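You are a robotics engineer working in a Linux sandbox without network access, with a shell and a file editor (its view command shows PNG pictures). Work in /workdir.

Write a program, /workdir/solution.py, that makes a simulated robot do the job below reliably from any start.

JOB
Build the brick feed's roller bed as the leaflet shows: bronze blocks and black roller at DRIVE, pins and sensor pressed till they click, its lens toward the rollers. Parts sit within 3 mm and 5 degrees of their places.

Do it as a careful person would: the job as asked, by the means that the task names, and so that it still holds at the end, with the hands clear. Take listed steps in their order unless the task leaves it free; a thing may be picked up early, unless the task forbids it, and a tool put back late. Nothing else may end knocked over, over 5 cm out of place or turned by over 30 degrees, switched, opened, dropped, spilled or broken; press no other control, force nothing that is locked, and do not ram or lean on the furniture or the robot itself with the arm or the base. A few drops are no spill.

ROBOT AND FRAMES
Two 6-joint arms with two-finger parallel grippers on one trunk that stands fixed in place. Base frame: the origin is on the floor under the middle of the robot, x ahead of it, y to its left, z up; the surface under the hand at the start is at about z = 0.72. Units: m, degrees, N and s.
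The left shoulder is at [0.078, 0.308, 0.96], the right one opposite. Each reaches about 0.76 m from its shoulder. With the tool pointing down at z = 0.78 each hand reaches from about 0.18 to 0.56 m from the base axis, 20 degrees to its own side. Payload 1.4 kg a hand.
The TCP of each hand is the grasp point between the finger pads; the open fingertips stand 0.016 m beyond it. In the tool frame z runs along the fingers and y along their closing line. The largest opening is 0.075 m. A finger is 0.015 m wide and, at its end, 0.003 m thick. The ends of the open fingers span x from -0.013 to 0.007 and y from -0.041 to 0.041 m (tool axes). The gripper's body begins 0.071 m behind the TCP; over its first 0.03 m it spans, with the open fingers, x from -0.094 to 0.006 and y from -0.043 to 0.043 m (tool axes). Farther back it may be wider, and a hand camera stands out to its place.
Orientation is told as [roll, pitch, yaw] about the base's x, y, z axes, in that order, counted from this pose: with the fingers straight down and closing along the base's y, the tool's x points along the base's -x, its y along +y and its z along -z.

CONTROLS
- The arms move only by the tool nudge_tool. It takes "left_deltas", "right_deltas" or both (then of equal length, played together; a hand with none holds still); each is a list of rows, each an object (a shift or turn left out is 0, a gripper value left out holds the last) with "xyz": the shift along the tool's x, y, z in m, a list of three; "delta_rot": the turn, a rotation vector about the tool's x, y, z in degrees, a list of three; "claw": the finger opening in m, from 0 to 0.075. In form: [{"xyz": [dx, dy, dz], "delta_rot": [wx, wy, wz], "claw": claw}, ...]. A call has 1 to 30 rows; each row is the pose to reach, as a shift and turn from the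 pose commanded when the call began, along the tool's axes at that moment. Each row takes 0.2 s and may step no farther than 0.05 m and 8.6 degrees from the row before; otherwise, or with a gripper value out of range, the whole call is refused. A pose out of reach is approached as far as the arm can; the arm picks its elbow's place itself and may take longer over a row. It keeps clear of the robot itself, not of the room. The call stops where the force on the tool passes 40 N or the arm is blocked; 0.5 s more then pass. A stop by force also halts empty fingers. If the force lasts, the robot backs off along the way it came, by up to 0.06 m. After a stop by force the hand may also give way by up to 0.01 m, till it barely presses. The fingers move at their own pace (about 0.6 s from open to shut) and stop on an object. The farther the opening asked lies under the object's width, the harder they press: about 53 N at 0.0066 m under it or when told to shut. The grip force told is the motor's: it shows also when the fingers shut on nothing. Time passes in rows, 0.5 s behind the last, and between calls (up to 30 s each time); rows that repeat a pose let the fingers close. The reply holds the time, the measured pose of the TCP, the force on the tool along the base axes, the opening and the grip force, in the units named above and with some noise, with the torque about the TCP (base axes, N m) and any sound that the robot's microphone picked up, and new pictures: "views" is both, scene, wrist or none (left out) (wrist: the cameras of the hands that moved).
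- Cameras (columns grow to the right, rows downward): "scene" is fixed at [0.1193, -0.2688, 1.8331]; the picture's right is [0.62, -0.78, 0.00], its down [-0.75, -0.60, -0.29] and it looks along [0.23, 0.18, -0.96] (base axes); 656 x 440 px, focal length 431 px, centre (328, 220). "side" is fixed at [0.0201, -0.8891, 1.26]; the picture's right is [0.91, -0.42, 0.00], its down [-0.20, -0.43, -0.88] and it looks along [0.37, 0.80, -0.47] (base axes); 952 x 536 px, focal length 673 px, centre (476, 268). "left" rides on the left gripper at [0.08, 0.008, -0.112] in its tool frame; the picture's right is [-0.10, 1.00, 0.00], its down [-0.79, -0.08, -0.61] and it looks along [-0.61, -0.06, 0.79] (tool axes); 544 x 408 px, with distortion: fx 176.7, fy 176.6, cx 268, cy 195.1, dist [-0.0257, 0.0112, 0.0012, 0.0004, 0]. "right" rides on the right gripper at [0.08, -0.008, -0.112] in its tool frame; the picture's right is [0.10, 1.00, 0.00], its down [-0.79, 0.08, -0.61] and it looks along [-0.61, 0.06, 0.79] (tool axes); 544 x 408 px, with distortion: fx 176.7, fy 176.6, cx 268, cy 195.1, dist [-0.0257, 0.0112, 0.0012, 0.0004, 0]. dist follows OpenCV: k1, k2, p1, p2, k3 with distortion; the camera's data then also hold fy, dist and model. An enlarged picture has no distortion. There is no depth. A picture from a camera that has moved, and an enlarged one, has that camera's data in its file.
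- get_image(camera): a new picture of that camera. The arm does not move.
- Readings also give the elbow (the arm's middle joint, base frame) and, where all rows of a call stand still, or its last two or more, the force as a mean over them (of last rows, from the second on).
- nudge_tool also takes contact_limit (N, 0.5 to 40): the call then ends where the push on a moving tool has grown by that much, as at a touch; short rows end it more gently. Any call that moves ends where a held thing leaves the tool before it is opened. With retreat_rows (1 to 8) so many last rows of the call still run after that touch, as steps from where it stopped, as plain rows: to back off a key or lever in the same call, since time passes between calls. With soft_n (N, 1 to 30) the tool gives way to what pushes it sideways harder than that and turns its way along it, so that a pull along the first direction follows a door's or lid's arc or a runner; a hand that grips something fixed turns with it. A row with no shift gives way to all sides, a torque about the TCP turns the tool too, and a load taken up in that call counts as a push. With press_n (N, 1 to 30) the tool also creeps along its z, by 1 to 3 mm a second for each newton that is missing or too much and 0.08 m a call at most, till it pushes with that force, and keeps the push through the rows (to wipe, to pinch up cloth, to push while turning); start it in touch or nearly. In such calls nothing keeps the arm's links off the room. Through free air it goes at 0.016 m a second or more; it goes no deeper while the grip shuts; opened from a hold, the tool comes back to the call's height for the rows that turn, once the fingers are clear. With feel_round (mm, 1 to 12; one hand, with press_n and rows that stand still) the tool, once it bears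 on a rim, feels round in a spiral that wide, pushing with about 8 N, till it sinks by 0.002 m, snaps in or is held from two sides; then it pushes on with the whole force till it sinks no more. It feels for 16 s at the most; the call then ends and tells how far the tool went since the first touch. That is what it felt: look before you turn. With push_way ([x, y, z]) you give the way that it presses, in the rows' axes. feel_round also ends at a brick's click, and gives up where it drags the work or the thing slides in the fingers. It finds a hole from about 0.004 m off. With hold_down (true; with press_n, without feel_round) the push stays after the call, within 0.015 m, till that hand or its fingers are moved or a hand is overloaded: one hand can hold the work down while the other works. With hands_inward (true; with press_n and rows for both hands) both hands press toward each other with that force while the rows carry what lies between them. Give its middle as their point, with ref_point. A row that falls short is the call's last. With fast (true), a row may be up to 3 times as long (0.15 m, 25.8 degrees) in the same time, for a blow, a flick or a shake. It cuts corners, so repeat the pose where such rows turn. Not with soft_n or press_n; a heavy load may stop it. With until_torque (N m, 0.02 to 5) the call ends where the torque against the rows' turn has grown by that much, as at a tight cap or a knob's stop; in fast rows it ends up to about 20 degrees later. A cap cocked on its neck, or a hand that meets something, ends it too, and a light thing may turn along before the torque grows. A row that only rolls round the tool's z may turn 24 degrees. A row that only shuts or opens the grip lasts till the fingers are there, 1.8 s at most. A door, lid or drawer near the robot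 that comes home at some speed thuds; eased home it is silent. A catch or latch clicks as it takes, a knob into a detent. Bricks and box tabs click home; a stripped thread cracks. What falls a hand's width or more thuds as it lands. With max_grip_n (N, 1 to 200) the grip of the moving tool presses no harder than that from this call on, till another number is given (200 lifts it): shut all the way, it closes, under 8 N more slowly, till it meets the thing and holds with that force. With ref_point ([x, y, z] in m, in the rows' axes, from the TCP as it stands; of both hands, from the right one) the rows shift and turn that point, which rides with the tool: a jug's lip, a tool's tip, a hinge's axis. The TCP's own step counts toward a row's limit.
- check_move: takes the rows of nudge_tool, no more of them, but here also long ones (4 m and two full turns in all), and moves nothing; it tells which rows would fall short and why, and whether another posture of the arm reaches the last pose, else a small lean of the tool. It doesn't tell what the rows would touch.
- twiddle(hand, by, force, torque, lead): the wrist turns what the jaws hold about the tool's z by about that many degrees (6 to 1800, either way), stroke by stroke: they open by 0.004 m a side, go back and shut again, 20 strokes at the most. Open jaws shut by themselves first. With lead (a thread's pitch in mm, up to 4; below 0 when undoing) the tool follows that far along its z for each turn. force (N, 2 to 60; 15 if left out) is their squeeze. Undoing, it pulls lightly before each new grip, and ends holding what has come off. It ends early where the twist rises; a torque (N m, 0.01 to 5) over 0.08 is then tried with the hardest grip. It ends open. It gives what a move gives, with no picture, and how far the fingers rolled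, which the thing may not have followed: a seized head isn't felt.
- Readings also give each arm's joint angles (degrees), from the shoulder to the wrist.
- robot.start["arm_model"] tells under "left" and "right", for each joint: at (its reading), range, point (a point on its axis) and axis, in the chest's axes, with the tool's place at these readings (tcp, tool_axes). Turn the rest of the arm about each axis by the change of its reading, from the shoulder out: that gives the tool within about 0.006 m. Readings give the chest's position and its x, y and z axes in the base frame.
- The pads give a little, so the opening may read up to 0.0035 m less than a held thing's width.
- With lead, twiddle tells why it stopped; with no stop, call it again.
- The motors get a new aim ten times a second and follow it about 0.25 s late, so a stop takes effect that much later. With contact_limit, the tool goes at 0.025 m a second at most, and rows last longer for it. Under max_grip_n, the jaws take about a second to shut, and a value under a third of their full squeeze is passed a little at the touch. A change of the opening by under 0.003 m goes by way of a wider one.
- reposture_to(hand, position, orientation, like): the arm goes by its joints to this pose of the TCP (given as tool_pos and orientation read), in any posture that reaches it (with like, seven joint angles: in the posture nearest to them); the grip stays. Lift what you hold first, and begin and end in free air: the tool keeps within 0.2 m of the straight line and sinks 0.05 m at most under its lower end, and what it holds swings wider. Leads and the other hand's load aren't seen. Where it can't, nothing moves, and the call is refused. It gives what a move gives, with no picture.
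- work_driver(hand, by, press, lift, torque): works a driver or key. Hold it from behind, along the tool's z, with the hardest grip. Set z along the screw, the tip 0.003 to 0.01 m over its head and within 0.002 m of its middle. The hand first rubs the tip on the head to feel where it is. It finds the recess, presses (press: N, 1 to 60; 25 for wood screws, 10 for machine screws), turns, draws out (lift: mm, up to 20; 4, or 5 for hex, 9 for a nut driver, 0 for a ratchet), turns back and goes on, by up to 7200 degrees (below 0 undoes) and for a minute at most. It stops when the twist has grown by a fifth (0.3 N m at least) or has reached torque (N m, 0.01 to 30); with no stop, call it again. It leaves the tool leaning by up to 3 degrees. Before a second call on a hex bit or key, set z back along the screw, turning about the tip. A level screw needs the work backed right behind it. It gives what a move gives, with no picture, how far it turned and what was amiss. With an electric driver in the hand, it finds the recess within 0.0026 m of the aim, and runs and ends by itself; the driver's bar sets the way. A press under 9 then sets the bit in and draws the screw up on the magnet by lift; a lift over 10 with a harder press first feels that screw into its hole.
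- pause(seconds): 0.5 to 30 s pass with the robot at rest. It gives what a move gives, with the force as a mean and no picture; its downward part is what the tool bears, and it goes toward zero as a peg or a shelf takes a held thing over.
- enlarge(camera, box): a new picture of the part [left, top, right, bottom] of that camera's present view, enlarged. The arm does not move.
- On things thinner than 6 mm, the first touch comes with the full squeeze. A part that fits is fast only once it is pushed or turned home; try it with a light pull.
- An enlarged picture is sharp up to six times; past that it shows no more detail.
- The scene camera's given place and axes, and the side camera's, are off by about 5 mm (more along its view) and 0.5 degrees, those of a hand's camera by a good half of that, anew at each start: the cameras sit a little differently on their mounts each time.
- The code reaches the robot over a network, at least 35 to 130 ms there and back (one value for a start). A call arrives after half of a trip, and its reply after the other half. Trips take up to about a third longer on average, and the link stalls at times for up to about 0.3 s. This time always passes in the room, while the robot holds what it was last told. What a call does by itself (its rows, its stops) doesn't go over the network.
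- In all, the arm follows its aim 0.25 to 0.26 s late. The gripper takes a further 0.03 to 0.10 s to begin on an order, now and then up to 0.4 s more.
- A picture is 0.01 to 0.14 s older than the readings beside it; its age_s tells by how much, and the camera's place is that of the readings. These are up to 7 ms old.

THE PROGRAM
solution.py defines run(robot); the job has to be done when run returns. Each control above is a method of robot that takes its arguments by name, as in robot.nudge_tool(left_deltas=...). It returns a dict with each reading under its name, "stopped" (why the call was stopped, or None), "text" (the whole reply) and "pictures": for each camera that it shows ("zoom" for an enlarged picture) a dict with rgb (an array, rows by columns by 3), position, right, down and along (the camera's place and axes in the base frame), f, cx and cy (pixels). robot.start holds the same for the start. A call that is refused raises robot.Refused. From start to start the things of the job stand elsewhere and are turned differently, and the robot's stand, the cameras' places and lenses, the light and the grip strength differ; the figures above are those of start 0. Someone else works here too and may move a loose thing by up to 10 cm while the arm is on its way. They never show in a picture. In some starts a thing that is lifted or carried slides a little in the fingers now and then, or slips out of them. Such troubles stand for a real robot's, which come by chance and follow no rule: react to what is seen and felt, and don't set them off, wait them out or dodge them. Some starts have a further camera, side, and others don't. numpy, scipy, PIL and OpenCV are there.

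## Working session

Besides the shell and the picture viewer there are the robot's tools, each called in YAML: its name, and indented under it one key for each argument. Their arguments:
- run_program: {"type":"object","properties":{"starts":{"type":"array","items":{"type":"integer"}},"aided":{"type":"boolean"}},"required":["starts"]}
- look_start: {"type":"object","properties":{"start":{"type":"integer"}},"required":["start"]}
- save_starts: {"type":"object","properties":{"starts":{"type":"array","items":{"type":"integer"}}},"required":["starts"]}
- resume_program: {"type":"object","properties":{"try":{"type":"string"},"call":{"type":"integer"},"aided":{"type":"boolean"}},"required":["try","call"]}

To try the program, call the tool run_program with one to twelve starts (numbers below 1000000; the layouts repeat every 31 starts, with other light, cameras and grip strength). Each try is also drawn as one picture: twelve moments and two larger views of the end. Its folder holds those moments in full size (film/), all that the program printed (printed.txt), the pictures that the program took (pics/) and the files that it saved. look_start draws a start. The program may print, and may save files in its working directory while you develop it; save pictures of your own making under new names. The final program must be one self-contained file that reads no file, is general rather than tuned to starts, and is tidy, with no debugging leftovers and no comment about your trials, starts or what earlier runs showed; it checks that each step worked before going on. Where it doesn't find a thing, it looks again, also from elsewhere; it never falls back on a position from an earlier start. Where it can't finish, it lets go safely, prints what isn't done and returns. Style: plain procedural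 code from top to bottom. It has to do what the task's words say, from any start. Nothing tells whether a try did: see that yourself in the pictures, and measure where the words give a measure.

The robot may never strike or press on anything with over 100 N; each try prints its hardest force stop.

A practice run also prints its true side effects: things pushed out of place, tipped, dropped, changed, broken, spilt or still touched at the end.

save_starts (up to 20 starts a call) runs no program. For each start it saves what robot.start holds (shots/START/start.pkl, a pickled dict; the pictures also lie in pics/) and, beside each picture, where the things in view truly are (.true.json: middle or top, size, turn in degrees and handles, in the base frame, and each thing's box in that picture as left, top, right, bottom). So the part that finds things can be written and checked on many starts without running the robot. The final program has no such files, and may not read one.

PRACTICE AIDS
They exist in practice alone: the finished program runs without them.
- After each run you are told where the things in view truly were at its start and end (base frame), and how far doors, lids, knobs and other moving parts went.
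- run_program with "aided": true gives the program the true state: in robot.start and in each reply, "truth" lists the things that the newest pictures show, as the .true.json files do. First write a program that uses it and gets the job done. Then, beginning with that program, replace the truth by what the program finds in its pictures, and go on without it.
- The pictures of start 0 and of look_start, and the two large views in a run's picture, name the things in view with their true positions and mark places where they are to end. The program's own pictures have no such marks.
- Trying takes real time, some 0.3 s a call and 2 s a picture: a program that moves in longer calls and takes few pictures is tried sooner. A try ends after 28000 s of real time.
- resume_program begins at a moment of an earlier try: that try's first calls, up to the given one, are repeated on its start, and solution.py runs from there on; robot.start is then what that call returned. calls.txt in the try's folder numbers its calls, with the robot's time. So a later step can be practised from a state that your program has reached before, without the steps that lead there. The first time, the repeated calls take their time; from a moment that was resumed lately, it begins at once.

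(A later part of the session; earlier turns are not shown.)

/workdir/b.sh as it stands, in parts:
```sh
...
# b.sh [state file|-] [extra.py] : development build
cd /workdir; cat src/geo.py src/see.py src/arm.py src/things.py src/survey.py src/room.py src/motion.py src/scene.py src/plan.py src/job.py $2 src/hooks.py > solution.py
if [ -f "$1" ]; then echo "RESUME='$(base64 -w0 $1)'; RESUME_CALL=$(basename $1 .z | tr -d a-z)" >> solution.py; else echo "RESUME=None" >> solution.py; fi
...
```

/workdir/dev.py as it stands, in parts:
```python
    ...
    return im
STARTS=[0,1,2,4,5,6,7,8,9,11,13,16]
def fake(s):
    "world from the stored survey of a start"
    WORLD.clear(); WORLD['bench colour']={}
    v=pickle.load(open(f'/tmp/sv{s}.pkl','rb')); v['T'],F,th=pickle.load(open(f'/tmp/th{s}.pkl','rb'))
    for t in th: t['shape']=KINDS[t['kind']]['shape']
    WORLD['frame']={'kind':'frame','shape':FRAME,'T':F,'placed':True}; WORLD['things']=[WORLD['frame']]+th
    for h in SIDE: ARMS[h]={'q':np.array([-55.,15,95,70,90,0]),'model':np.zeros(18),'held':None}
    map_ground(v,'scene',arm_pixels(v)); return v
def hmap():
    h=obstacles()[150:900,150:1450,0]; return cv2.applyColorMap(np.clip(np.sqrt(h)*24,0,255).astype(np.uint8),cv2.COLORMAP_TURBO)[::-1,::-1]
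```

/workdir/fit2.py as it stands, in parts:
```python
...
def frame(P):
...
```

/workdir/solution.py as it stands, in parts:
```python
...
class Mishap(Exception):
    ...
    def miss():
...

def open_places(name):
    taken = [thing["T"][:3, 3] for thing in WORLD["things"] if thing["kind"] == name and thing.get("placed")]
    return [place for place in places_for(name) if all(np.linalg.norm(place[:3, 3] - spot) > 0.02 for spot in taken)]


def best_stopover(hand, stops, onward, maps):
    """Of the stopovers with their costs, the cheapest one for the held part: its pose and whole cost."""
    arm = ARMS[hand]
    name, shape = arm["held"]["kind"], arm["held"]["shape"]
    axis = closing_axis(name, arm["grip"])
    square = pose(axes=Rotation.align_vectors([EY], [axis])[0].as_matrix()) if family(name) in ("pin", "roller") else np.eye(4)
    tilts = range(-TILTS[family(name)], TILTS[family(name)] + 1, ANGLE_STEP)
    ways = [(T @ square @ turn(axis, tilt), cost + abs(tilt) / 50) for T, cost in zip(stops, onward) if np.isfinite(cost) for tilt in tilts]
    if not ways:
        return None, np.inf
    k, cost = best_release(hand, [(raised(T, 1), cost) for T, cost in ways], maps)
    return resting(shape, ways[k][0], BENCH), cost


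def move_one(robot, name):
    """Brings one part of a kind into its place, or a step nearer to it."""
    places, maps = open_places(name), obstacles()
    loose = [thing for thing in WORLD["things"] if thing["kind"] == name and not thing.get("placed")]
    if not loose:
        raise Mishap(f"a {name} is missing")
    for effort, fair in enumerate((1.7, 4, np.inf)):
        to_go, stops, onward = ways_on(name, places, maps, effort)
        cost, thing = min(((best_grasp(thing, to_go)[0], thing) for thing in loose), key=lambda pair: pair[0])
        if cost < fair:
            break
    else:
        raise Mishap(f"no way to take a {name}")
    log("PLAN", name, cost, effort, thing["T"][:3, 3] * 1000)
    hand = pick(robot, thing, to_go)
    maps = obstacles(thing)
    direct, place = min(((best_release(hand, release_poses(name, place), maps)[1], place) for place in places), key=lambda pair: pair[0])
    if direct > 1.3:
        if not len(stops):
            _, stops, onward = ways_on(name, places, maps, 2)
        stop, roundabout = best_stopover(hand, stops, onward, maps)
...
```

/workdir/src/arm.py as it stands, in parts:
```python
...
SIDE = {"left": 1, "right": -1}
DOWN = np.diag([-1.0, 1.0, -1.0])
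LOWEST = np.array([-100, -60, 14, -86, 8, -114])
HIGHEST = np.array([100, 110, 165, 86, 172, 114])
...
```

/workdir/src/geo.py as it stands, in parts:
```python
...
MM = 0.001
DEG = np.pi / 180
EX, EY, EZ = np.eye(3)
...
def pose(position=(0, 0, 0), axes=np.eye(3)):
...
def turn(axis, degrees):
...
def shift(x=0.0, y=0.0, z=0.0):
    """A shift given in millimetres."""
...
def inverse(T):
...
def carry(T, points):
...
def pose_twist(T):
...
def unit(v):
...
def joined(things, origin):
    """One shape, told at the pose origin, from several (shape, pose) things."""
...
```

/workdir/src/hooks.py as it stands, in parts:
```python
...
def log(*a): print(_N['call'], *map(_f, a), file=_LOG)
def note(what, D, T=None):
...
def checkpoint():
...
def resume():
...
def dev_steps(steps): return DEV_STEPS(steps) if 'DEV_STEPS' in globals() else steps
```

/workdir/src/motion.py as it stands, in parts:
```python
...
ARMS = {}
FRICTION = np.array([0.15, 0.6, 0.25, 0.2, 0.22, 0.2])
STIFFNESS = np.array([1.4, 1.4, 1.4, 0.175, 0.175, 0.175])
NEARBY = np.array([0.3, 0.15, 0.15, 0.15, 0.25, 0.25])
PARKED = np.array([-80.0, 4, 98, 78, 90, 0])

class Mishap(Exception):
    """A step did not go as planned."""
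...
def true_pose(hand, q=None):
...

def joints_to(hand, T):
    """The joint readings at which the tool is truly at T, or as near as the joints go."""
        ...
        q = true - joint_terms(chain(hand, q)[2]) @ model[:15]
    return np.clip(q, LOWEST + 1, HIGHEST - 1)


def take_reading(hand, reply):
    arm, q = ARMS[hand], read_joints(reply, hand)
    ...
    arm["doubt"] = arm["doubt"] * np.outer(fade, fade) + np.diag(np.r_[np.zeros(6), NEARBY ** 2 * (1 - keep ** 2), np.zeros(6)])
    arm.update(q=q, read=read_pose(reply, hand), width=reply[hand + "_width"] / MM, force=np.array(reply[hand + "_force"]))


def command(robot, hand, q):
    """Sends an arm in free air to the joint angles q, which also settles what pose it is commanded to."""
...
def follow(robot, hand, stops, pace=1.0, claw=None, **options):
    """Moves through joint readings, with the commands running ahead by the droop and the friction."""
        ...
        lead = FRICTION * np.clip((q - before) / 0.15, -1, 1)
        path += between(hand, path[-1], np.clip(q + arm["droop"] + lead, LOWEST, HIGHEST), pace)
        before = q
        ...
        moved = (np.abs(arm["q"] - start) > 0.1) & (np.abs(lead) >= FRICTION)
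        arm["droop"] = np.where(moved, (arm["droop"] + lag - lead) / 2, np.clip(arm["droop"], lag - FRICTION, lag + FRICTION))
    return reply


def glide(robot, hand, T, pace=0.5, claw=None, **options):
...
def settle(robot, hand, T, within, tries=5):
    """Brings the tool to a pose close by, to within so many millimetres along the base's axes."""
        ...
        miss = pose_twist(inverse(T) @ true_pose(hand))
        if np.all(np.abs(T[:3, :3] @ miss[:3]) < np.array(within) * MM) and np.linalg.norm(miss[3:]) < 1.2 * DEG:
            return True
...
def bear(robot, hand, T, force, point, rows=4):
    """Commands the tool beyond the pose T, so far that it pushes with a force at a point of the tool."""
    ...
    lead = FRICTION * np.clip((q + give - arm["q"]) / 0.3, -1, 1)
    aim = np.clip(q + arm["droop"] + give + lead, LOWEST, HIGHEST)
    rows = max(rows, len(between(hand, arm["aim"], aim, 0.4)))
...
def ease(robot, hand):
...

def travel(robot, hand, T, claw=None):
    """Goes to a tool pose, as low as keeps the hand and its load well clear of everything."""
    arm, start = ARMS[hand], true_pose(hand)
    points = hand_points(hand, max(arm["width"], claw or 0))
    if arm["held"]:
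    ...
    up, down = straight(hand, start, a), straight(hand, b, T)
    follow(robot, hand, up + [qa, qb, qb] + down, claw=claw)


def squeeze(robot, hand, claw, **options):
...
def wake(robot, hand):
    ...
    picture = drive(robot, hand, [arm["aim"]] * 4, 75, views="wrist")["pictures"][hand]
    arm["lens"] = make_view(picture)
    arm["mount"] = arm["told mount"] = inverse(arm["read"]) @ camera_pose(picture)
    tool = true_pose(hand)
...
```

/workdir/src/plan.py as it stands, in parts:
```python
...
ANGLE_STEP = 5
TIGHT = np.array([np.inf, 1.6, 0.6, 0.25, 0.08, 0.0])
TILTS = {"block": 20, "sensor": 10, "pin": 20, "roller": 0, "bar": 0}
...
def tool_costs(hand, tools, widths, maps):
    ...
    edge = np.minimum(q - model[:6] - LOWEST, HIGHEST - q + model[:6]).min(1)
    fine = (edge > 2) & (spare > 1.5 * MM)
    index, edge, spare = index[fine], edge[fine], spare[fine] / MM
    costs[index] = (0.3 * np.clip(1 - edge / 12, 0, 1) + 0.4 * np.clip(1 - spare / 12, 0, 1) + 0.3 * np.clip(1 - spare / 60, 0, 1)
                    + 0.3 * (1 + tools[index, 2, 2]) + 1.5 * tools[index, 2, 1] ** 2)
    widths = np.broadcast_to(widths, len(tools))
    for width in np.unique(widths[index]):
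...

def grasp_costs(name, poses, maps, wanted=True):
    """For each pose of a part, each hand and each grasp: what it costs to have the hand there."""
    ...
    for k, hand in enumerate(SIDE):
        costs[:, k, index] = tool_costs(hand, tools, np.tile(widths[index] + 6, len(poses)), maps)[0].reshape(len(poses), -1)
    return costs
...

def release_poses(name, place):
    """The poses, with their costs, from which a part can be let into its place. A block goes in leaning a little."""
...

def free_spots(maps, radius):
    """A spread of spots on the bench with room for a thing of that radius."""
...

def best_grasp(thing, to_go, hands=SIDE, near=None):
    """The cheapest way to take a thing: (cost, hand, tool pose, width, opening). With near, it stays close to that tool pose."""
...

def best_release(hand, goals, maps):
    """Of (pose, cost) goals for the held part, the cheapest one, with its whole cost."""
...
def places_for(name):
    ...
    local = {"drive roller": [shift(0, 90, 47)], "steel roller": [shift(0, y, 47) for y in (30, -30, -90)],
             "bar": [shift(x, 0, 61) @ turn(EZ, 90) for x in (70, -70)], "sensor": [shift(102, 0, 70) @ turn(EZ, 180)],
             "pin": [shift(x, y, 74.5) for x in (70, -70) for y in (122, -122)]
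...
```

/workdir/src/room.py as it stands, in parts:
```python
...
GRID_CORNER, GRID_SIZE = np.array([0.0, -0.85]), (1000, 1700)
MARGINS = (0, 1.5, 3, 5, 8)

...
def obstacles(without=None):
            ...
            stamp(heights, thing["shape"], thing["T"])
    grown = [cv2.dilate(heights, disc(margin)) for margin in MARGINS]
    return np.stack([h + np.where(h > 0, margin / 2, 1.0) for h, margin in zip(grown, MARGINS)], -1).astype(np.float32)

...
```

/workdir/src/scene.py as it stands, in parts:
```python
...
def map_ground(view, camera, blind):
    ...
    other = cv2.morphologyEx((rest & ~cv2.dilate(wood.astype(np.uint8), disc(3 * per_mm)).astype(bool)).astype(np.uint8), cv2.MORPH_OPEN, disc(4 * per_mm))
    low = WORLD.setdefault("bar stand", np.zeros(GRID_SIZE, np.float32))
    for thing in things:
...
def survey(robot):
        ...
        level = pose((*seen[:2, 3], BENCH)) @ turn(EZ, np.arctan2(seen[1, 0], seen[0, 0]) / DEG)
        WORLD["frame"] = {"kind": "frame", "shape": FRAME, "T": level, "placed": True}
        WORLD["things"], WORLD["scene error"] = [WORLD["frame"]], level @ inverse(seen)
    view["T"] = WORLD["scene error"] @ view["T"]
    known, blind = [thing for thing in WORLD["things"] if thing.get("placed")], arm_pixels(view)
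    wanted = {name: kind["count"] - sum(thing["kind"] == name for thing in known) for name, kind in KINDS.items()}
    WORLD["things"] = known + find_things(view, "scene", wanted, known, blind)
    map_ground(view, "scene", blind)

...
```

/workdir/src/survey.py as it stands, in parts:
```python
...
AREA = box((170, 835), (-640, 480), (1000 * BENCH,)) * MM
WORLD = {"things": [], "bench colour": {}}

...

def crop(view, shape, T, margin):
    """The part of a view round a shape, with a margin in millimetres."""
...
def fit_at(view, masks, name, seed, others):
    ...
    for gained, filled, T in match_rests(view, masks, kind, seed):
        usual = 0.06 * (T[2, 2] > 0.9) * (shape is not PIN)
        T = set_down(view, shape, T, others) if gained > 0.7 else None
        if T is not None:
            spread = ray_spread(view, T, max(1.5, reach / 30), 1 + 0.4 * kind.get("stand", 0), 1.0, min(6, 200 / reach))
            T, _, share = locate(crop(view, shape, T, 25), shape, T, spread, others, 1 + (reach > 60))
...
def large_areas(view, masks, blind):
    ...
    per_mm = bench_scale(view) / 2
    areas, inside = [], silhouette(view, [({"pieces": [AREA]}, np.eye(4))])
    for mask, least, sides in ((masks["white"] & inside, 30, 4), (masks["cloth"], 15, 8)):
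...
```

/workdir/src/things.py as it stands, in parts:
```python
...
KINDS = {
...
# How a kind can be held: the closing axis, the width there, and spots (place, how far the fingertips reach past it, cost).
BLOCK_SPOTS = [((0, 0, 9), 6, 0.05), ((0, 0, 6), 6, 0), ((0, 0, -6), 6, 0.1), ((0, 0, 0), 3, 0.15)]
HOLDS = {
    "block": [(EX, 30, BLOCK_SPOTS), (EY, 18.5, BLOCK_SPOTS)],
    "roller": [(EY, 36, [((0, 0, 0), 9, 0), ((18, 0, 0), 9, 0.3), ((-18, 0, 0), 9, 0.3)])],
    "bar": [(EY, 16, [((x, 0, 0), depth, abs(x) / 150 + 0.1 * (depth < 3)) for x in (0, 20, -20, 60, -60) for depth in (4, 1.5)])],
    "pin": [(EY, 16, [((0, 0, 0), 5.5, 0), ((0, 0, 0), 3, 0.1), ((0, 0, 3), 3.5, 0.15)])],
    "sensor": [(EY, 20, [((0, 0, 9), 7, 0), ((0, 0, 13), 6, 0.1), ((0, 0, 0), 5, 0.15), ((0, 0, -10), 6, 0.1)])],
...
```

```bash
cd /workdir && mkdir -p old && cp -r src old/src14 && python - <<'E'
def sub(f,*pairs):
    s=open('src/'+f).read()
    for a,b in pairs:
        assert a in s,(f,a)
        s=s.replace(a,b)
    open('src/'+f,'w').write(s)

sub('things.py',
 ('((0, 0, 0), 3, 0.15)]\nHOLDS','((0, 0, 0), 3, 0.15), ((0, 0, 3), -3, 1.0)]\nHOLDS'),
 ('abs(x) / 150 + 0.1 * (depth < 3)) for x in (0, 20, -20, 60, -60) for depth in (4, 1.5)','abs(x) / 150 + (4 - depth) / 20) for x in (0, 20, -20, 60, -60) for depth in (4, 1.5, -1)'),
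 ('((0, 0, 3), 3.5, 0.15)])]','((0, 0, 3), 3.5, 0.15), ((0, 0, 0), 0.5, 0.7)])]'))

sub('survey.py',
 ('WORLD = {"things": [], "bench colour": {}}','WORLD = {"things": [], "built": [], "bench colour": {}, "shunned": [], "mirages": [], "snapped": False}'),
 ('''def crop(view''','''def over_bench(view):
    """The pixels that look at the work area."""
    spots = on_level(view, np.indices(view["rgb"].shape[1::-1], np.float32).T, BENCH)
    return ((spots[..., :2] > AREA.min(0)[:2]) & (spots[..., :2] < AREA.max(0)[:2])).all(2) & ((spots - view["T"][:3, 3]) @ view["T"][:3, 2] > 0)


def crop(view'''),
 ('silhouette(view, [({"pieces": [AREA]}, np.eye(4))])','over_bench(view)'),
 ('''        usual = 0.06 * (T[2, 2] > 0.9) * (shape is not PIN)
''','''        askew = np.abs(T[2, :3]).max() < 0.99
        usual = 0.06 * (T[2, 2] > 0.9) * (shape is not PIN) - 0.04 * askew
'''),
 ('1 + 0.4 * kind.get("stand", 0), 1.0, min(6, 200 / reach))','1 + 0.4 * kind.get("stand", 0) + 2 * askew, 1 + 7 * askew, min(6, 200 / reach))'))

sub('room.py',
 ('MARGINS = (0, 1.5, 3, 5, 8)','MARGINS = (-2, 0, 1.5, 3, 5, 8)'),
 ('''    grown = [cv2.dilate(heights, disc(margin)) for margin in MARGINS]
    return np.stack([h + np.where(h > 0, margin / 2, 1.0) for h, margin in zip(grown, MARGINS)], -1).astype(np.float32)''',
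  '''    maps = [(cv2.dilate if margin > 0 else cv2.erode)(heights, disc(abs(margin))) for margin in MARGINS]
    return np.stack([h + np.where(h > 0, margin / 2, min(1, 1 + margin)) for h, margin in zip(maps, MARGINS)], -1).astype(np.float32)'''))

sub('motion.py',
 ('PARKED = ','STRETCH = np.array([0, -0.49, 1, -0.51, 0, 0])\nPARKED = '),
 ('''def joints_to(hand, T):''','''def in_range(q):
    """The nearest joint angles that keep off the stops and off the elbow's dead point."""
    return np.clip(q + STRETCH * max(0, 21 - q[2]), LOWEST + 1, HIGHEST - 1)


def joints_to(hand, T):'''),
 ('    return np.clip(q, LOWEST + 1, HIGHEST - 1)\n\n\ndef take','    return in_range(q)\n\n\ndef take'),
 ('''force=np.array(reply[hand + "_force"]))
''','''force=np.array(reply[hand + "_force"]))
    heard = str(reply.get("heard"))
    WORLD["snapped"] = (WORLD["snapped"] or "snap" in heard or "click" in heard) and "pop" not in heard
'''),
 ('np.clip(q + arm["droop"] + lead, LOWEST, HIGHEST)','in_range(q + arm["droop"] + lead)'),
 ('''        arm["droop"] = np.where(moved, (arm["droop"] + lag - lead) / 2, np.clip(arm["droop"], lag - FRICTION, lag + FRICTION))
''','''        droop = np.where(moved, (arm["droop"] + lag - lead) / 2, np.clip(arm["droop"], lag - FRICTION, lag + FRICTION))
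        arm["droop"] = np.clip(droop - STRETCH * (droop[2] - np.clip(droop[2], -2, 2)), -MOST_DROOP, MOST_DROOP)
'''),
 ('STIFFNESS = ','MOST_DROOP = np.array([1.0, 3.0, 2.0, 4.5, 3.0, 1.5])\nSTIFFNESS = '),
 ('np.clip(q + arm["droop"] + give + lead, LOWEST, HIGHEST)','in_range(q + arm["droop"] + give + lead)'),
 ('np.linalg.norm(miss[3:]) < 1.2 * DEG','np.linalg.norm(miss[3:]) < 0.8 * DEG'),
 ('''    arm["lens"] = make_view(picture)
''','''    arm["lens"] = make_view(picture)
'''))

sub('scene.py',
 ('''    low = WORLD.setdefault''','''    low = WORLD.setdefault'''),
 ('''"T": level, "placed": True}
        WORLD["things"], WORLD["scene error"] = [WORLD["frame"]], level @ inverse(seen)''','''"T": level}
        WORLD["scene error"] = level @ inverse(seen)'''),
 ('''    known, blind = [thing for thing in WORLD["things"] if thing.get("placed")], arm_pixels(view)
    wanted = {name: kind["count"] - sum(thing["kind"] == name for thing in known) for name, kind in KINDS.items()}
    WORLD["things"] = known + find_things(view, "scene", wanted, known, blind)
''','''    blind, wanted = arm_pixels(view), {name: kind["count"] - len(of_kind(WORLD["built"], name)) for name, kind in KINDS.items()}
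    found = find_things(view, "scene", wanted, [WORLD["frame"]] + WORLD["built"], blind)
    WORLD["things"] = [WORLD["frame"]] + [thing for thing in found if not near_any(thing["T"], of_kind(WORLD["mirages"], thing["kind"]), 8)]
'''))
s=open('src/things.py').read()
s+='''

def of_kind(things, name):
    return [thing for thing in things if thing["kind"] == name]


def near_any(T, things, millimetres):
    return any(np.linalg.norm(thing["T"][:3, 3] - T[:3, 3]) < millimetres * MM for thing in things)


def without(things, one):
    return [thing for thing in things if thing is not one]
'''
open('src/things.py','w').write(s)
s=open('src/scene.py').read()
s+='''

def bring_up(robot, hand):
    """Makes one arm the working one."""
    park(robot, "left" if hand == "right" else "right")
    if not ARMS[hand].get("calibrated"):
        calibrate(robot, hand)


def search_near(robot, hand, name, point, size):
    """Looks round a point with a hand's camera for one more part of a kind, however it lies. True if there is one."""
    view = close_view(robot, hand, point, size)
    fingers = silhouette(view, [(fingers_shape(ARMS[hand]["width"]), true_pose(hand))], 3)
    found = [thing for thing in find_things(view, hand, {name: 1}, WORLD["things"] + WORLD["built"], fingers)
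             if thing["sure"] > 0.9 and not near_any(thing["T"], WORLD["things"][1:] + WORLD["built"], 12)]
    WORLD["things"] += found
    return bool(found)


def search_bench(robot, name):
    """Goes over the bench with the hands' cameras until a part of a kind shows."""
    for hand, side in SIDE.items():
        bring_up(robot, hand)
        for x, y, lean, ahead in ((0.33, 0.04, -15, 0.02), (0.45, 0.04, 5, 0.12), (0.5, 0.3, 10, 0.15), (0.33, 0.3, -15, 0.02)):
            travel(robot, hand, pose((x, y * side, BENCH + 0.14)) @ turn(EY, -lean) @ pose(axes=DOWN), 75)
            if search_near(robot, hand, name, np.array([x + ahead, y * side, BENCH]), 450):
                return
    raise Mishap(f"a {name} is missing")
'''
open('src/scene.py','w').write(s)

sub('plan.py',
 ('TIGHT = np.array([np.inf, 1.6,','TIGHT = np.array([np.inf, 4.0, 1.6,'),
 ('''    fine = (edge > 2) & (spare > 1.5 * MM)
''','''    fine = (edge > 0.5) & (spare > MM)
'''),
 ('''                    + 0.3 * (1 + tools[index, 2, 2]) + 1.5 * tools[index, 2, 1] ** 2)
''','''                    + 2.0 * (edge < 3) + 2.0 * (spare < 3) + 0.3 * (1 + tools[index, 2, 2]) + 1.5 * tools[index, 2, 1] ** 2)
    for T in WORLD["shunned"]:
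        costs[index] += (np.linalg.norm(tools[index, :3, 3] - T[:3, 3], axis=1) < 0.02) & ((tools[index, :3, :3] * T[:3, :3]).sum((1, 2)) > 2.85)
'''),
 ('def grasp_costs(name, poses, maps, wanted=True):','def grasp_costs(name, poses, maps, wanted=True, wider=0):'),
 ('np.tile(widths[index] + 6, len(poses)), maps)','(np.zeros((len(poses), 1)) + wider + widths[index] + 6).ravel(), maps)'))
s=open('src/plan.py').read()
a=s.index('def release_poses'); b=s.index('def free_spots')
s=s[:a]+'''def nearest_alike(name, T, to):
    return max(alike(name, T), key=lambda other: (other[:3, :3] * to[:3, :3]).sum())


def turned(T, axis, degrees):
    """The pose T, turned on the spot round an axis of the base."""
    return pose(T[:3, 3]) @ turn(axis, degrees) @ pose(axes=T[:3, :3])


def release_poses(name, place):
    """The poses, with their costs, from which a part can be let into its place. A block goes in leaning toward the robot."""
    rise, tilts = {"block": (18, (6,)), "pin": (3, (0, 5, -5, 10, -10)), "bar": (1, (0, 5, 10, 15, 20, 25))}.get(family(name), (0, (0,)))
    along = -WORLD["frame"]["T"][:3, 1] * np.sign(WORLD["frame"]["T"][0, 0])
    return [(raised(turned(T, T[:3, 1] if name == "pin" else along, tilt), rise + 0.14 * abs(tilt)), abs(tilt) / 25)
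            for T in alike(name, place) for tilt in tilts]


'''+s[b:]
a=s.index('def best_grasp'); b=s.index('def best_release')
s=s[:a]+'''def best_grasp(thing, to_go, rough, hands=SIDE, near=None):
    """The cheapest way to take a thing: (cost, hand, tool pose, width, opening). With near, it stays close to that tool pose.

    The fingers may come at a small part somewhat askew, and when rough also canted: it squares up as they shut."""
    name, maps = thing["kind"], obstacles(thing)
    grasps, widths, own = grasps_of(name)
    yaws = {"block": (0, 12, -12, 24, -24), "sensor": (0, 12, -12, 24, -24), "pin": (0, 15, -15, 30, -30)}.get(family(name), (0,))
    cants = [(0, 0)] + [(k, a) for k in (0, 1) for a in (12, -12, 22, -22, 32, -32) if rough and family(name) in ("block", "sensor")]
    ways = [(turned(T @ turn(np.eye(3)[k], cant), EZ, yaw), np.hypot(yaw, cant)) for T in alike(name, thing["T"]) for yaw in yaws for k, cant in cants]
    poses, askew = (np.array(column) for column in zip(*ways))
    wider = 3 * np.round(askew / (16 if name == "pin" else 8))
    costs = grasp_costs(name, poses, maps, np.isfinite(to_go).any(0), wider[:, None]) + to_go + own + askew[:, None, None] / 20
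    costs[:, [hand not in hands for hand in SIDE]] = np.inf
    if near is not None:
        agree = np.einsum("ij,pik,gkj->pg", near[:3, :3], poses[:, :3, :3], grasps[:, :3, :3], optimize=True)
        costs += np.arccos(np.clip((agree - 1) / 2, -1, 1))[:, None] / DEG / 40
    p, k, g = np.unravel_index(costs.argmin(), costs.shape)
    hand, tool, opening = list(SIDE)[k], poses[p] @ grasps[g], widths[g] + wider[p] + 6
    kept = tool_costs(hand, tool[None], opening, maps)[1][0]
    return float(costs.min()), hand, tool, widths[g], opening + 1.3 * MARGINS[max(kept, 2) - 1]


'''+s[b:]
s=s.replace('shift(102, 0, 70)','shift(102, 0, 71)')
s+='''

def open_places(name):
    return [place for place in places_for(name) if not near_any(place, of_kind(WORLD["built"], name), 20)]


def best_stopover(hand, stops, onward, maps):
    """Of the stopovers with their costs, the cheapest one for the held part: its pose and whole cost."""
    arm = ARMS[hand]
    name, shape = arm["held"]["kind"], arm["held"]["shape"]
    axis = closing_axis(name, arm["grip"])
    square = pose(axes=Rotation.align_vectors([EY], [axis])[0].as_matrix()) if family(name) in ("pin", "roller") else np.eye(4)
    tilts = range(-TILTS[family(name)], TILTS[family(name)] + 1, ANGLE_STEP)
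    ways = [(T @ square @ turn(axis, tilt), cost + abs(tilt) / 50) for T, cost in zip(stops, onward) if np.isfinite(cost) for tilt in tilts]
    if not ways:
        return None, np.inf
    k, cost = best_release(hand, [(raised(T, 1), cost) for T, cost in ways], maps)
    return resting(shape, ways[k][0], BENCH), cost


def closing_axis(name, grip):
    """The direction in a held part's frame along which the fingers lie flat on it."""
    if family(name) in ("pin", "roller"):
        return unit(grip[1, :3] * ((1, 1, 0) if name == "pin" else (0, 1, 1)))
    return max((sign * axis for axis, _, _ in HOLDS[family(name)] for sign in (1, -1)), key=lambda axis: axis @ grip[1, :3])


def best_plan(name):
    """Which part of a kind to take next, with what it costs to finish from each grasp and the stopovers on the way."""
    places, maps, loose = open_places(name), obstacles(), of_kind(WORLD["things"], name)
    loose = [thing for thing in loose if near_any(thing["T"], [{"T": place} for place in places], 30)] or loose
    for effort, rough, fair in ((0, False, 1.7), (1, False, 4.5), (2, True, np.inf)):
        to_go, stops, onward = ways_on(name, places, maps, effort)
        cost, thing = min(((best_grasp(thing, to_go, rough)[0], thing) for thing in loose), key=lambda pair: pair[0])
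        log("plan", name, effort, cost, thing["T"][:3, 3] * 1000)
        if cost < fair:
            return thing, to_go, rough, stops, onward
    raise Mishap(f"a {name} can't be reached")
'''
open('src/plan.py','w').write(s)
E
cat > src/job.py <<'E'


# ------------------------------------------------------------------ taking a part

# For each family: how wide a close view of it is (mm), how much of its outline must show in one, and how hard it is gripped (N).
VIEW_SIZE = {"block": 70, "pin": 75, "sensor": 85, "roller": 230, "bar": 230}
LEAST_SHARE = {"block": 0.62, "pin": 0.58, "sensor": 0.5, "roller": 0.62, "bar": 0.62}
GRIP = {"block": 40, "pin": 40, "sensor": 40, "roller": 50, "bar": 50}


def backed_off(tool, millimetres):
    """The tool pose drawn back upward, between the planes of its fingers."""
    return pose(unit(EZ - tool[2, 1] * tool[:3, 1]) * millimetres * MM) @ tool


def held_pose(hand):
    return true_pose(hand) @ ARMS[hand]["grip"]


def look_at(robot, hand, thing, mm, least):
    """Looks at a loose part that is known to about so many millimetres. False if it isn't there like that."""
    T, shape, kind = thing["T"], thing["shape"], family(thing["kind"])
    flat = kind in ("roller", "bar") or abs(corners_of(shape, T)[:, 2].min() - BENCH) < 3 * MM and np.abs(T[2, :3]).max() > 0.995
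    tilt, yaw = 1 if flat else 3 * mm, min(2.5 * mm, 60 * mm * MM / shape["radius"])
    view = close_view(robot, hand, carry(T, shape["middle"]), VIEW_SIZE[kind] + 15 * mm)
    spread = spread_in(spread_of((mm, mm, 0.7 if flat else mm), (tilt, tilt, yaw)), pose(T[:3, 3]), T)
    return sight(hand, view, thing, spread, LEAST_SHARE[kind] + least, 2 if flat else 5)


def look_in_hand(robot, hand, *guesses):
    """Finds how the held part sits in the fingers. False if it can't be made out."""
    arm, tool = ARMS[hand], true_pose(hand)
    thing, guesses, fits = arm["held"], [arm["grip"], *guesses], []
    view = close_view(robot, hand, carry(held_pose(hand), thing["shape"]["middle"]), VIEW_SIZE[family(thing["kind"])])
    swung = [shift(z=10) @ turn(EY, swing) @ shift(z=-10) @ arm["grip"] for swing in (20, -20, 45, -45)]
    least = LEAST_SHARE[family(thing["kind"])]
    for play, grip in [(1, grip) for grip in guesses] + [(3, grip) for grip in guesses + swung]:
        spread = spread_in(spread_of((1.5 * play, 0.5 * play, 1.5 * play), (1.5 * play, 3 * play, 1.5 * play)), shift(z=10), grip)
        fits.append(locate(view, thing["shape"], tool @ grip, spread, in_the_way(hand, thing), 3 * play))
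        if fits[-1][2] > least + 0.11:
            break
    seen, _, share = max(fits, key=lambda fit: fit[2])
    if share > least:
        note("in hand", inverse(held_pose(hand)) @ seen, seen)
        arm["grip"], thing["T"] = inverse(tool) @ seen, seen
    return share > least


def check_hold(robot, hand, *guesses):
    if not look_in_hand(robot, hand, *guesses):
        raise Mishap(f"a {ARMS[hand]['held']['kind']} is not in the fingers as it should be")


def look_again(robot, hand, thing):
    """Searches round a part that is not as it was believed to be."""
    WORLD["things"] = without(WORLD["things"], thing)
    if not search_near(robot, hand, thing["kind"], thing["T"][:3, 3], 150 + 1.5 * VIEW_SIZE[family(thing["kind"])]):
        WORLD["mirages"].append(thing)
        raise Mishap(f"a {thing['kind']} is not where it was")


def pick(robot, thing, to_go, rough):
    """Takes a part in the way that is cheapest to finish from. Gives the hand that holds it, or None if it needs a new plan."""
    name, (planned, hand, tool, width, opening) = thing["kind"], best_grasp(thing, to_go, rough)
    arm = ARMS[hand]
    bring_up(robot, hand)
    WORLD["trying"] = tool
    travel(robot, hand, backed_off(tool, 55), opening)
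    if not look_at(robot, hand, thing, 2.5, 0.06):
        WORLD["shunned"].append(tool)
        return look_again(robot, hand, thing)
    cost, hand, tool, width, opening = best_grasp(thing, to_go, rough, [hand], tool)
    log("TAKE", hand, cost, "lean", np.arccos(-tool[2, 2]) / DEG, "cant", np.arcsin(tool[2, 1]) / DEG, "open", opening, "q", joints_to(hand, tool))
    if cost > planned + 1.5 and (not np.isfinite(cost) or best_grasp(thing, to_go, rough)[0] < cost - 1):
        return None
    grasp = inverse(thing["T"]) @ tool
    travel(robot, hand, backed_off(tool, 55), opening, needless=15)
    glide(robot, hand, backed_off(tool, 28), claw=opening)
    look_at(robot, hand, thing, 1.5, 0)
    tool = WORLD["trying"] = thing["T"] @ grasp
    settle(robot, hand, backed_off(tool, 22), (1.3, 1.3, 5))
    glide(robot, hand, backed_off(tool, 1), 0.2)
    settle(robot, hand, tool, (2, 2, 1.6), 3)
    note("grasp miss", inverse(tool) @ true_pose(hand), tool)
    squeeze(robot, hand, 0, max_grip_n=GRIP[family(name)])
    if not width - 4.5 < arm["width"] < opening - 3:
        raise Mishap(f"the fingers missed a {name}")
    as_it_lay = inverse(true_pose(hand)) @ thing["T"]
    squared = pose(as_it_lay[:3, 3] * (1, 0, 1), Rotation.align_vectors([EY], [as_it_lay[:3, :3] @ closing_axis(name, as_it_lay)])[0].as_matrix() @ as_it_lay[:3, :3])
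    arm.update(held=thing, grip=squared, taken_at=true_pose(hand))
    glide(robot, hand, raised(true_pose(hand), 35))
    check_hold(robot, hand, as_it_lay)
    return hand


# ------------------------------------------------------------------ putting a part down

def let_go(robot, hand):
    arm = ARMS[hand]
    ease(robot, hand)
    arm["held"]["T"], arm["held"] = held_pose(hand), None
    squeeze(robot, hand, min(arm["width"] + 9, 75), max_grip_n=200)
    glide(robot, hand, backed_off(true_pose(hand), 35), 0.3)


def put_down(robot, hand, T):
    """Sets the held part down at the pose T."""
    arm, thing = ARMS[hand], ARMS[hand]["held"]
    WORLD["trying"] = T @ inverse(arm["grip"])
    travel(robot, hand, raised(T, 25) @ inverse(arm["grip"]))
    look_in_hand(robot, hand)
    glide(robot, hand, raised(T, 6) @ inverse(arm["grip"]), 0.3)
    bear(robot, hand, raised(T, -1) @ inverse(arm["grip"]), -EZ, arm["grip"][:3, 3])
    note("set down", inverse(T) @ held_pose(hand), T)
    let_go(robot, hand)
    thing["T"] = righted(thing, corners_of(thing["shape"], T)[:, 2].min())


def righted(thing, level):
    """The resting pose that a part falls to on a level."""
    T, kind = thing["T"], family(thing["kind"])
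    ups = [unit(T[2, :3] * ((1, 1, 0) if kind == "pin" else (0, 1, 1)))] if kind in ("pin", "roller") else [*np.eye(3), *-np.eye(3)]
    up = max(ups, key=lambda u: u @ T[2, :3])
    return resting(thing["shape"], pose(T[:3, 3], Rotation.align_vectors([EZ], [T[:3, :3] @ up])[0].as_matrix() @ T[:3, :3]), level)


# ------------------------------------------------------------------ putting a part in

# For each family (mm): how far below its middle it goes in first and how far to each side, how high over its seat it is when it
# meets the frame, and under what height it has entered.
ENTRY = {"block": (12.75, 0, 25.7, 21.5), "roller": (0, 70, 25, 8), "bar": (4.8, 60, 7.5, 3.8), "pin": (28, 0, 19.5, 15), "sensor": (20.6, 0, 9.6, 5.5)}
CLICKING = ("pin", "sensor")


def look_at_frame(robot, hand, point):
    """Makes the arm's model right round a point of the frame."""
    return any(sight(hand, close_view(robot, hand, point, size), WORLD["frame"], spread_of(0.05, 0.02), 0.55) for size in (170, 330))


def press_down(robot, hand, tool, point, forces):
    """Presses harder and harder at a point of the tool, until something snaps home or the arm can do no more."""
    try:
        for force in forces:
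            if not WORLD["snapped"]:
                bear(robot, hand, tool, -force * EZ, point)
                log("press", force, (true_pose(hand)[:3, 3] - tool[:3, 3]) / MM, "F", ARMS[hand]["force"])
    except Mishap:
        command(robot, hand, ARMS[hand]["q"])
    bear(robot, hand, tool, -0.5 * EZ, point)


def entry_tool(hand, entry, height, aside, leaning=1.0):
    """The tool pose that holds the part's nose so many millimetres over and beside its seat."""
    axes = entry["upright"][:3, :3] @ Rotation.from_rotvec(entry["lean"] * leaning).as_matrix()
    return pose(entry["seat"] + (height * EZ + aside) * MM - axes @ entry["nose"], axes) @ inverse(ARMS[hand]["grip"])


def entry_miss(hand, entry):
    """How far the held part's nose is from its seat, counting the higher end of a long part (mm)."""
    T = held_pose(hand)
    return (carry(T, entry["nose"]) - entry["seat"]) / MM + entry["span"] * abs(T[2, 0]) * EZ


def push_in(robot, hand, entry, height, aside, force, leaning=1.0):
    """Pushes the held part toward a height over its seat. True if it has entered."""
    bear(robot, hand, entry_tool(hand, entry, height, aside, leaning), force, carry(ARMS[hand]["grip"], entry["nose"]), 6)
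    log("push", height, np.array(force), "->", entry_miss(hand, entry), "F", ARMS[hand]["force"])
    return entry_miss(hand, entry)[2] < entry["deep"]


def peck(robot, hand, entry, aside):
    """Lowers the held part once. A block comes down with its low flange outside the wall and slides up to it. True if it enters."""
    top, deep, side = entry["top"], entry["deep"], entry["side"]
    settle(robot, hand, entry_tool(hand, entry, top + 5, aside + 3 * side), (1.2 if side.any() else 0.8, 0.8, 2.5))
    log("hover", aside, entry_miss(hand, entry), "F", ARMS[hand]["force"], "turn", pose_twist(true_pose(hand) @ inverse(entry_tool(hand, entry, top, aside)))[3:] / DEG)
    entered = push_in(robot, hand, entry, top - 3, aside + 3 * side, 0 * EZ)
    for sideways, down in ((0.7, 1.0), (1.2, 2.0 if side.any() else 3.0)):
        off = (entry_miss(hand, entry) - aside) * (1, 1, 0)
        way = side if side.any() else unit(off) * (np.linalg.norm(off) > 1.2)
        if way.any() and not entered:
            push_in(robot, hand, entry, top - 1.5, aside, -sideways * way - 0.3 * EZ)
        entered = entered or push_in(robot, hand, entry, deep - 2, aside, -0.4 * way - down * EZ)
    return entered


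def try_in(robot, hand, place, release, attempt):
    """Pecks round the place with the held part, turned as in the pose release, and sinks it in. True if it is in."""
    arm, name = ARMS[hand], ARMS[hand]["held"]["kind"]
    kind, upright = family(name), nearest_alike(name, place, release)
    below, span, top, deep = ENTRY[kind]
    nose, lean = -below * MM * EZ * np.sign(upright[2, 2] + 1e-6), pose_twist(inverse(upright) @ release)[3:]
    entry = dict(upright=upright, lean=lean, nose=nose, seat=carry(upright, nose), span=span, top=top, deep=deep + (kind == "bar") * 3.5 * np.linalg.norm(lean),
                 side=unit(release[:3, 2] * (1, 1, 0)) * (kind == "block"))
    WORLD.update(trying=entry_tool(hand, entry, top, 0), snapped=False)
    if travel(robot, hand, entry_tool(hand, entry, top + 25, 0), needless=32):
        look_at_frame(robot, hand, entry["seat"])
    glide(robot, hand, entry_tool(hand, entry, top + 9, 3 * entry["side"]))
    look_at_frame(robot, hand, entry["seat"])
    check_hold(robot, hand)
    glide(robot, hand, entry_tool(hand, entry, top + 6, 3 * entry["side"]))
    way = upright[:3, 0] if kind in ("block", "roller") else unit((entry["seat"] - (true_pose(hand) @ arm["mount"])[:3, 3]) * (1, 1, 0))
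    angles = (0, 180) if kind == "block" else np.array((0, 180, 90, 270)) + 45 * attempt
    if not any(peck(robot, hand, entry, aside) for aside in [0 * EZ] + [(2.3 + 0.8 * attempt) * carry(turn(EZ, a), way) for a in angles]):
        return False
    aside = entry_miss(hand, entry) * (1, 1, 0)
    if kind == "block":
        for leaning, sideways in ((0.3, 0), (-0.3, 0.5), (0.5, -0.5)):
            push_in(robot, hand, entry, 13, aside, sideways * entry["side"] - (1 + 2 * abs(sideways)) * EZ, leaning)
            if entry_miss(hand, entry)[2] < 17.5:
                break
    elif kind in CLICKING:
        press_down(robot, hand, entry_tool(hand, entry, 1, aside, 0.3), carry(arm["grip"], nose), (3, 7, 11, 15))
    else:
        push_in(robot, hand, entry, 0, aside, -EZ)
    if WORLD["snapped"] and kind in CLICKING:
        return True
    look_in_hand(robot, hand)
    log("in at", entry_miss(hand, entry))
    return entry_miss(hand, entry)[2] < entry["deep"] + (1 if kind != "block" else -1)


def work_in(robot, hand, place, maps):
    """Works the held part into its place, in a new way each time it sticks."""
    name = ARMS[hand]["held"]["kind"]
    goals = release_poses(name, place)
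    for attempt in range(3):
        k, cost = best_release(hand, goals, maps)
        if not np.isfinite(cost):
            break
        release = goals[k][0]
        log("PUT", hand, cost, inverse(WORLD["frame"]["T"]) @ release, "q", joints_to(hand, release @ inverse(ARMS[hand]["grip"])))
        if try_in(robot, hand, place, release, attempt):
            return
        goals[k] = (release, goals[k][1] + 0.15)
    raise Mishap(f"a {name} does not go in")


def seat_gap(robot, hand, thing, place):
    """Looks at a part that was let into its place. Gives how far it is from sitting there (mm); depth counts less, as it shows less."""
    name, shape, kind = thing["kind"], thing["shape"], family(thing["kind"])
    place = nearest_alike(name, place, thing["T"])
    look_at_frame(robot, hand, place[:3, 3])
    view, fits = close_view(robot, hand, place[:3, 3] + 5 * MM * EZ, VIEW_SIZE[kind] + 25), []
    for T, mm, degrees in ((raised(place, 1), (0.7, 0.7, 4), 1.5), (thing["T"], (3, 3, 7), min(8, 0.25 / shape["radius"]))):
        fits.append(locate(view, shape, T, spread_in(spread_of(mm, degrees), pose(T[:3, 3]), T), in_the_way(hand, thing), 4))
    thing["T"], _, share = fits[int(fits[1][2] > fits[0][2] + 0.05)]
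    note("seat", inverse(place) @ thing["T"], place)
    if share < LEAST_SHARE[kind]:
        raise Mishap(f"a {name} is not in its place")
    ends = shape["radius"] * np.array([EX, -EX] if kind in ("bar", "roller") else [EZ / 2, -EZ / 2] if kind == "pin" else [EX / 2, -EX / 2, EY / 2, -EY / 2])
    off, ray = (carry(thing["T"], ends) - carry(place, ends)) / MM, unit(place[:3, 3] - view["T"][:3, 3])
    return np.linalg.norm(off - 0.55 * np.outer(off @ ray, ray), axis=1).max()


def press_home(robot, hand, thing, place):
    """Presses a part into its seat with the fingertips."""
    kind, T = family(thing["kind"]), thing["T"]
    opening, top = 14 * (kind == "block"), np.r_[T[:2, 3], corners_of(thing["shape"], T)[:, 2].max()]
    ways = list(itertools.product((90, 270) if kind == "block" else range(0, 360, 15), range(-20, 46, 5)))
    tips = [7 * MM * np.clip(lean / 15, -1, 1) * EX + 16 * MM * EZ for _, lean in ways]
    tools = np.array([pose(top, place[:3, :3]) @ turn(EZ, yaw) @ turn(EY, -lean) @ pose(axes=DOWN) @ pose(-tip) for (yaw, lean), tip in zip(ways, tips)])
    costs = tool_costs(hand, raised(tools, 3), opening, obstacles(thing))[0] + [abs(lean - 10) / 100 for _, lean in ways]
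    if np.isfinite(costs.min()):
        tool, tip = tools[costs.argmin()], tips[costs.argmin()]
        log("HOME", hand, costs.min(), "q", joints_to(hand, tool))
        travel(robot, hand, raised(tool, 25), opening)
        look_at_frame(robot, hand, top)
        settle(robot, hand, raised(tool, 5), (0.8, 0.8, 2.5))
        press_down(robot, hand, raised(tool, -3), tip, (1.5, 6, 11, 16, 21) if kind in CLICKING else (1.5, 4))
        glide(robot, hand, raised(tool, 35), 0.3, claw=45)


def seat(robot, hand, thing, place):
    """Lets go of a part that has entered its place, and makes sure of it. From then on it counts as a piece of the frame."""
    let_go(robot, hand)
    gap = seat_gap(robot, hand, thing, place)
    for _ in range(2):
        log("gap", gap, WORLD["snapped"])
        if gap < 15 and (not WORLD["snapped"] if family(thing["kind"]) in CLICKING else gap > 2.2):
            press_home(robot, hand, thing, place)
            gap = seat_gap(robot, hand, thing, place)
    if gap < 2.6 or gap < 4 and WORLD["snapped"] and family(thing["kind"]) in CLICKING:
        thing["T"], frame = place, WORLD["frame"]
        frame["shape"] = joined(solids([frame, thing]), frame["T"])
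        WORLD.update(things=without(WORLD["things"], thing), built=WORLD["built"] + [thing])
        log("BUILT", thing["kind"])


# ------------------------------------------------------------------ the job

STEPS = ["bronze block", "nylon block", "drive roller", "steel roller", "bar", "pin", "sensor"]


def move_one(robot, name):
    """Brings one part of a kind into its place, or a step nearer to it."""
    if not of_kind(WORLD["things"], name):
        search_bench(robot, name)
    thing, to_go, rough, stops, onward = best_plan(name)
    hand = pick(robot, thing, to_go, rough)
    if hand is None:
        return
    maps, places = obstacles(thing), open_places(name)
    direct, place = min(((best_release(hand, release_poses(name, place), maps)[1] + 0.3 * (place[0, 3] < WORLD["frame"]["T"][0, 3]), place)
                         for place in places), key=lambda pair: pair[0])
    if direct > 1.6:
        if not len(stops):
            _, stops, onward = ways_on(name, places, maps, 2)
        stop, roundabout = best_stopover(hand, stops, onward, maps)
        log("direct", direct, "roundabout", roundabout)
        if roundabout < direct:
            return put_down(robot, hand, stop)
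    work_in(robot, hand, place, maps)
    seat(robot, hand, thing, place)


def free_hand(robot, hand):
    """Gets a hand empty and clear of everything after a mishap."""
    arm = ARMS[hand]
    command(robot, hand, in_range(arm["q"] + arm["droop"]))
    if not arm["held"]:
        squeeze(robot, hand, min(arm["width"] + 6, 75), max_grip_n=200)
    glide(robot, hand, raised(true_pose(hand), 35), 0.3, contact_limit=30)
    command(robot, hand, in_range(arm["q"] + arm["droop"]))
    if arm["width"] < 3:
        arm["held"] = None
    if arm["held"]:
        look_in_hand(robot, hand)
        name, maps = arm["held"]["kind"], obstacles(arm["held"])
        stops = stopovers(name, maps, rests_of(name))
        stop, cost = best_stopover(hand, stops, [T[2, 2] < 0.9 for T in stops], maps)
        back = family(name) in ("roller", "bar") and arm["taken_at"][2, 3] < BENCH + 0.035 or not np.isfinite(cost)
        put_down(robot, hand, arm["taken_at"] @ arm["grip"] if back else stop)


def clear_hands(robot):
    for hand, arm in ARMS.items():
        if arm["held"] or np.abs(arm["q"] - PARKED).max() > 6:
            free_hand(robot, hand)
        park(robot, hand)


def build(robot):
    """Fits the parts in the leaflet's order. After a mishap it frees the hands and surveys the bench anew."""
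    fresh = bool(WORLD["things"])
    for name in dev_steps(STEPS):
        moves, mishaps = 0, 0
        while len(of_kind(WORLD["built"], name)) < KINDS[name]["count"]:
            moves += 1
            if moves > 8 + 6 * KINDS[name]["count"] or mishaps > 4 + KINDS[name]["count"]:
                return
            try:
                WORLD["trying"] = None
                if not fresh:
                    if "ground" in WORLD:
                        clear_hands(robot)
                    survey(robot)
                    fresh = True
                move_one(robot, name)
                checkpoint()
            except (Mishap, robot.Refused) as mishap:
                print("Trying again:", mishap)
                log("MISHAP", mishap)
                WORLD["shunned"] += [WORLD["trying"]] * (WORLD["trying"] is not None)
                fresh, mishaps = False, mishaps + 1


def run(robot):
    if not resume():
        for hand in SIDE:
            wake(robot, hand)
    build(robot)
    for _ in range(3):
        try:
            clear_hands(robot)
            break
        except (Mishap, robot.Refused) as mishap:
            print("Trying again:", mishap)
    left = {name: KINDS[name]["count"] - len(of_kind(WORLD["built"], name)) for name in STEPS}
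    print("Not done: " + ", ".join(f"{count} x {name}" for name, count in left.items() if count) if any(left.values()) else "The roller bed is built.")
E
python - <<'E'
s=open('/workdir/src/motion.py').read()
s=s.replace('''def travel(robot, hand, T, claw=None):
    """Goes to a tool pose, as low as keeps the hand and its load well clear of everything."""
    arm, start = ARMS[hand], true_pose(hand)
''','''def travel(robot, hand, T, claw=None, needless=0):
    """Goes to a tool pose, as low as keeps the hand and its load well clear of everything. False if it is that near already (mm and degrees)."""
    arm, start = ARMS[hand], true_pose(hand)
    way = pose_twist(inverse(start) @ T)
    if max(np.linalg.norm(way[:3]) / MM, np.linalg.norm(way[3:]) / DEG) < needless:
        return False
''').replace('''    follow(robot, hand, up + [qa, qb, qb] + down, claw=claw)
''','''    follow(robot, hand, up + [qa, qb, qb] + down, claw=claw)
    return True
''')
open('/workdir/src/motion.py','w').write(s)
s=open('/workdir/dev.py').read()
s=s.replace("WORLD.clear(); WORLD['bench colour']={}","WORLD.clear(); WORLD.update({'bench colour':{},'built':[],'shunned':[],'mirages':[],'snapped':False})").replace(",'placed':True}","}").replace("np.array([-55.,15,95,70,90,0])","PARKED").replace("[150:900,150:1450,0]","[150:900,150:1450,1]").replace("STARTS=[0,1,2,4,5,6,7,8,9,11,13,16]","STARTS=range(20)\ndef log(*a): pass")
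open('/workdir/dev.py','w').write(s)
E
cat > t3.py <<'E'
exec(open('dev.py').read())
def lean(T): return '%d/%d'%(np.degrees(np.arccos(-T[2,2]))*np.sign(-T[2,0]+1e-6),np.degrees(np.arcsin(T[2,1])))
only=os.environ.get('ONLY','')
for s in map(int,sys.argv[1:]):
    fake(s); line='%d (%.2f,%.2f)'%(s,*WORLD['frame']['T'][:2,3]); t0=time.time()
    for name in STEPS:
        out=[]
        while open_places(name):
            places=open_places(name); t=of_kind(WORLD['things'],name)[0]; j=0
            if name[:3] in only or not only:
              try:
                t,to_go,rough,stops,onward=best_plan(name); c,h,tool,w,o=best_grasp(t,to_go,rough)
                ARMS[h].update(grip=inverse(tool)@t['T'],width=w); maps=obstacles(t)
                j=int(np.argmin([best_release(h,release_poses(name,p),maps)[1]+0.3*(p[0,3]<WORLD['frame']['T'][0,3]) for p in places]))
                out.append('%.1f%s%s(%s)'%(c,h[0],'R' if rough else 's' if len(stops) else '',lean(tool)) if c>1.7 else '.')
              except Mishap: out.append('NO(%d,%d)'%tuple(1000*t['T'][:2,3]))
            t['T']=places[j]; fr=WORLD['frame']; fr['shape']=joined(solids([fr,t]),fr['T']); WORLD.update(things=without(WORLD['things'],t),built=WORLD['built']+[t])
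        line+=' '+name[:2]+':'+''.join(out)
    print(line,'%.0fs'%(time.time()-t0),flush=True)
E
export OMP_NUM_THREADS=1; timeout 570 python t3.py 0 1 4 6 > /tmp/a.txt 2>&1 & timeout 570 python t3.py 8 9 11 16 > /tmp/b.txt 2>&1; wait; cat /tmp/a.txt /tmp/b.txt
```

```text
0 (0.52,-0.17) br:.. ny:.....3.4lR(58/22) dr:. st:... ba:.. pi:.... se:. 112s
1 (0.52,-0.01) br:.. ny:.....3.9lR(56/-12) dr:. st:... ba:.. pi:..3.5ls(26/9)3.6rs(-11/-10) se:. 106s
4 (0.56,-0.12) br:.. ny:.....3.0ls(55/0) dr:. st:... ba:.1.9rs(44/0) pi:...2.2rs(45/0) se:. 87s
6 (0.57,-0.05) br:.. ny:.....1.8ls(55/0) dr:. st:... ba:.2.7ls(25/1) pi:..1.9ls(45/0)2.6rs(49/0) se:. 104s
8 (0.53,-0.12) br:.. ny:.....NO(778,132) dr:. st:... ba:.. pi:.... se:. 100s
9 (0.53,-0.01) br:.. ny:...... dr:. st:... ba:.. pi:...4.8rR(22/-10) se:. 73s
11 (0.55,-0.07) br:.. ny:.....4.5lR(58/22) dr:. st:... ba:.1.9rs(39/0) pi:.... se:. 92s
16 (0.51,-0.22) br:.. ny:.....2.0rs(50/0) dr:. st:... ba:.. pi:.2.4rs(-31/-10)5.4rR(14/0)5.5rR(31/9) se:. 102s
```

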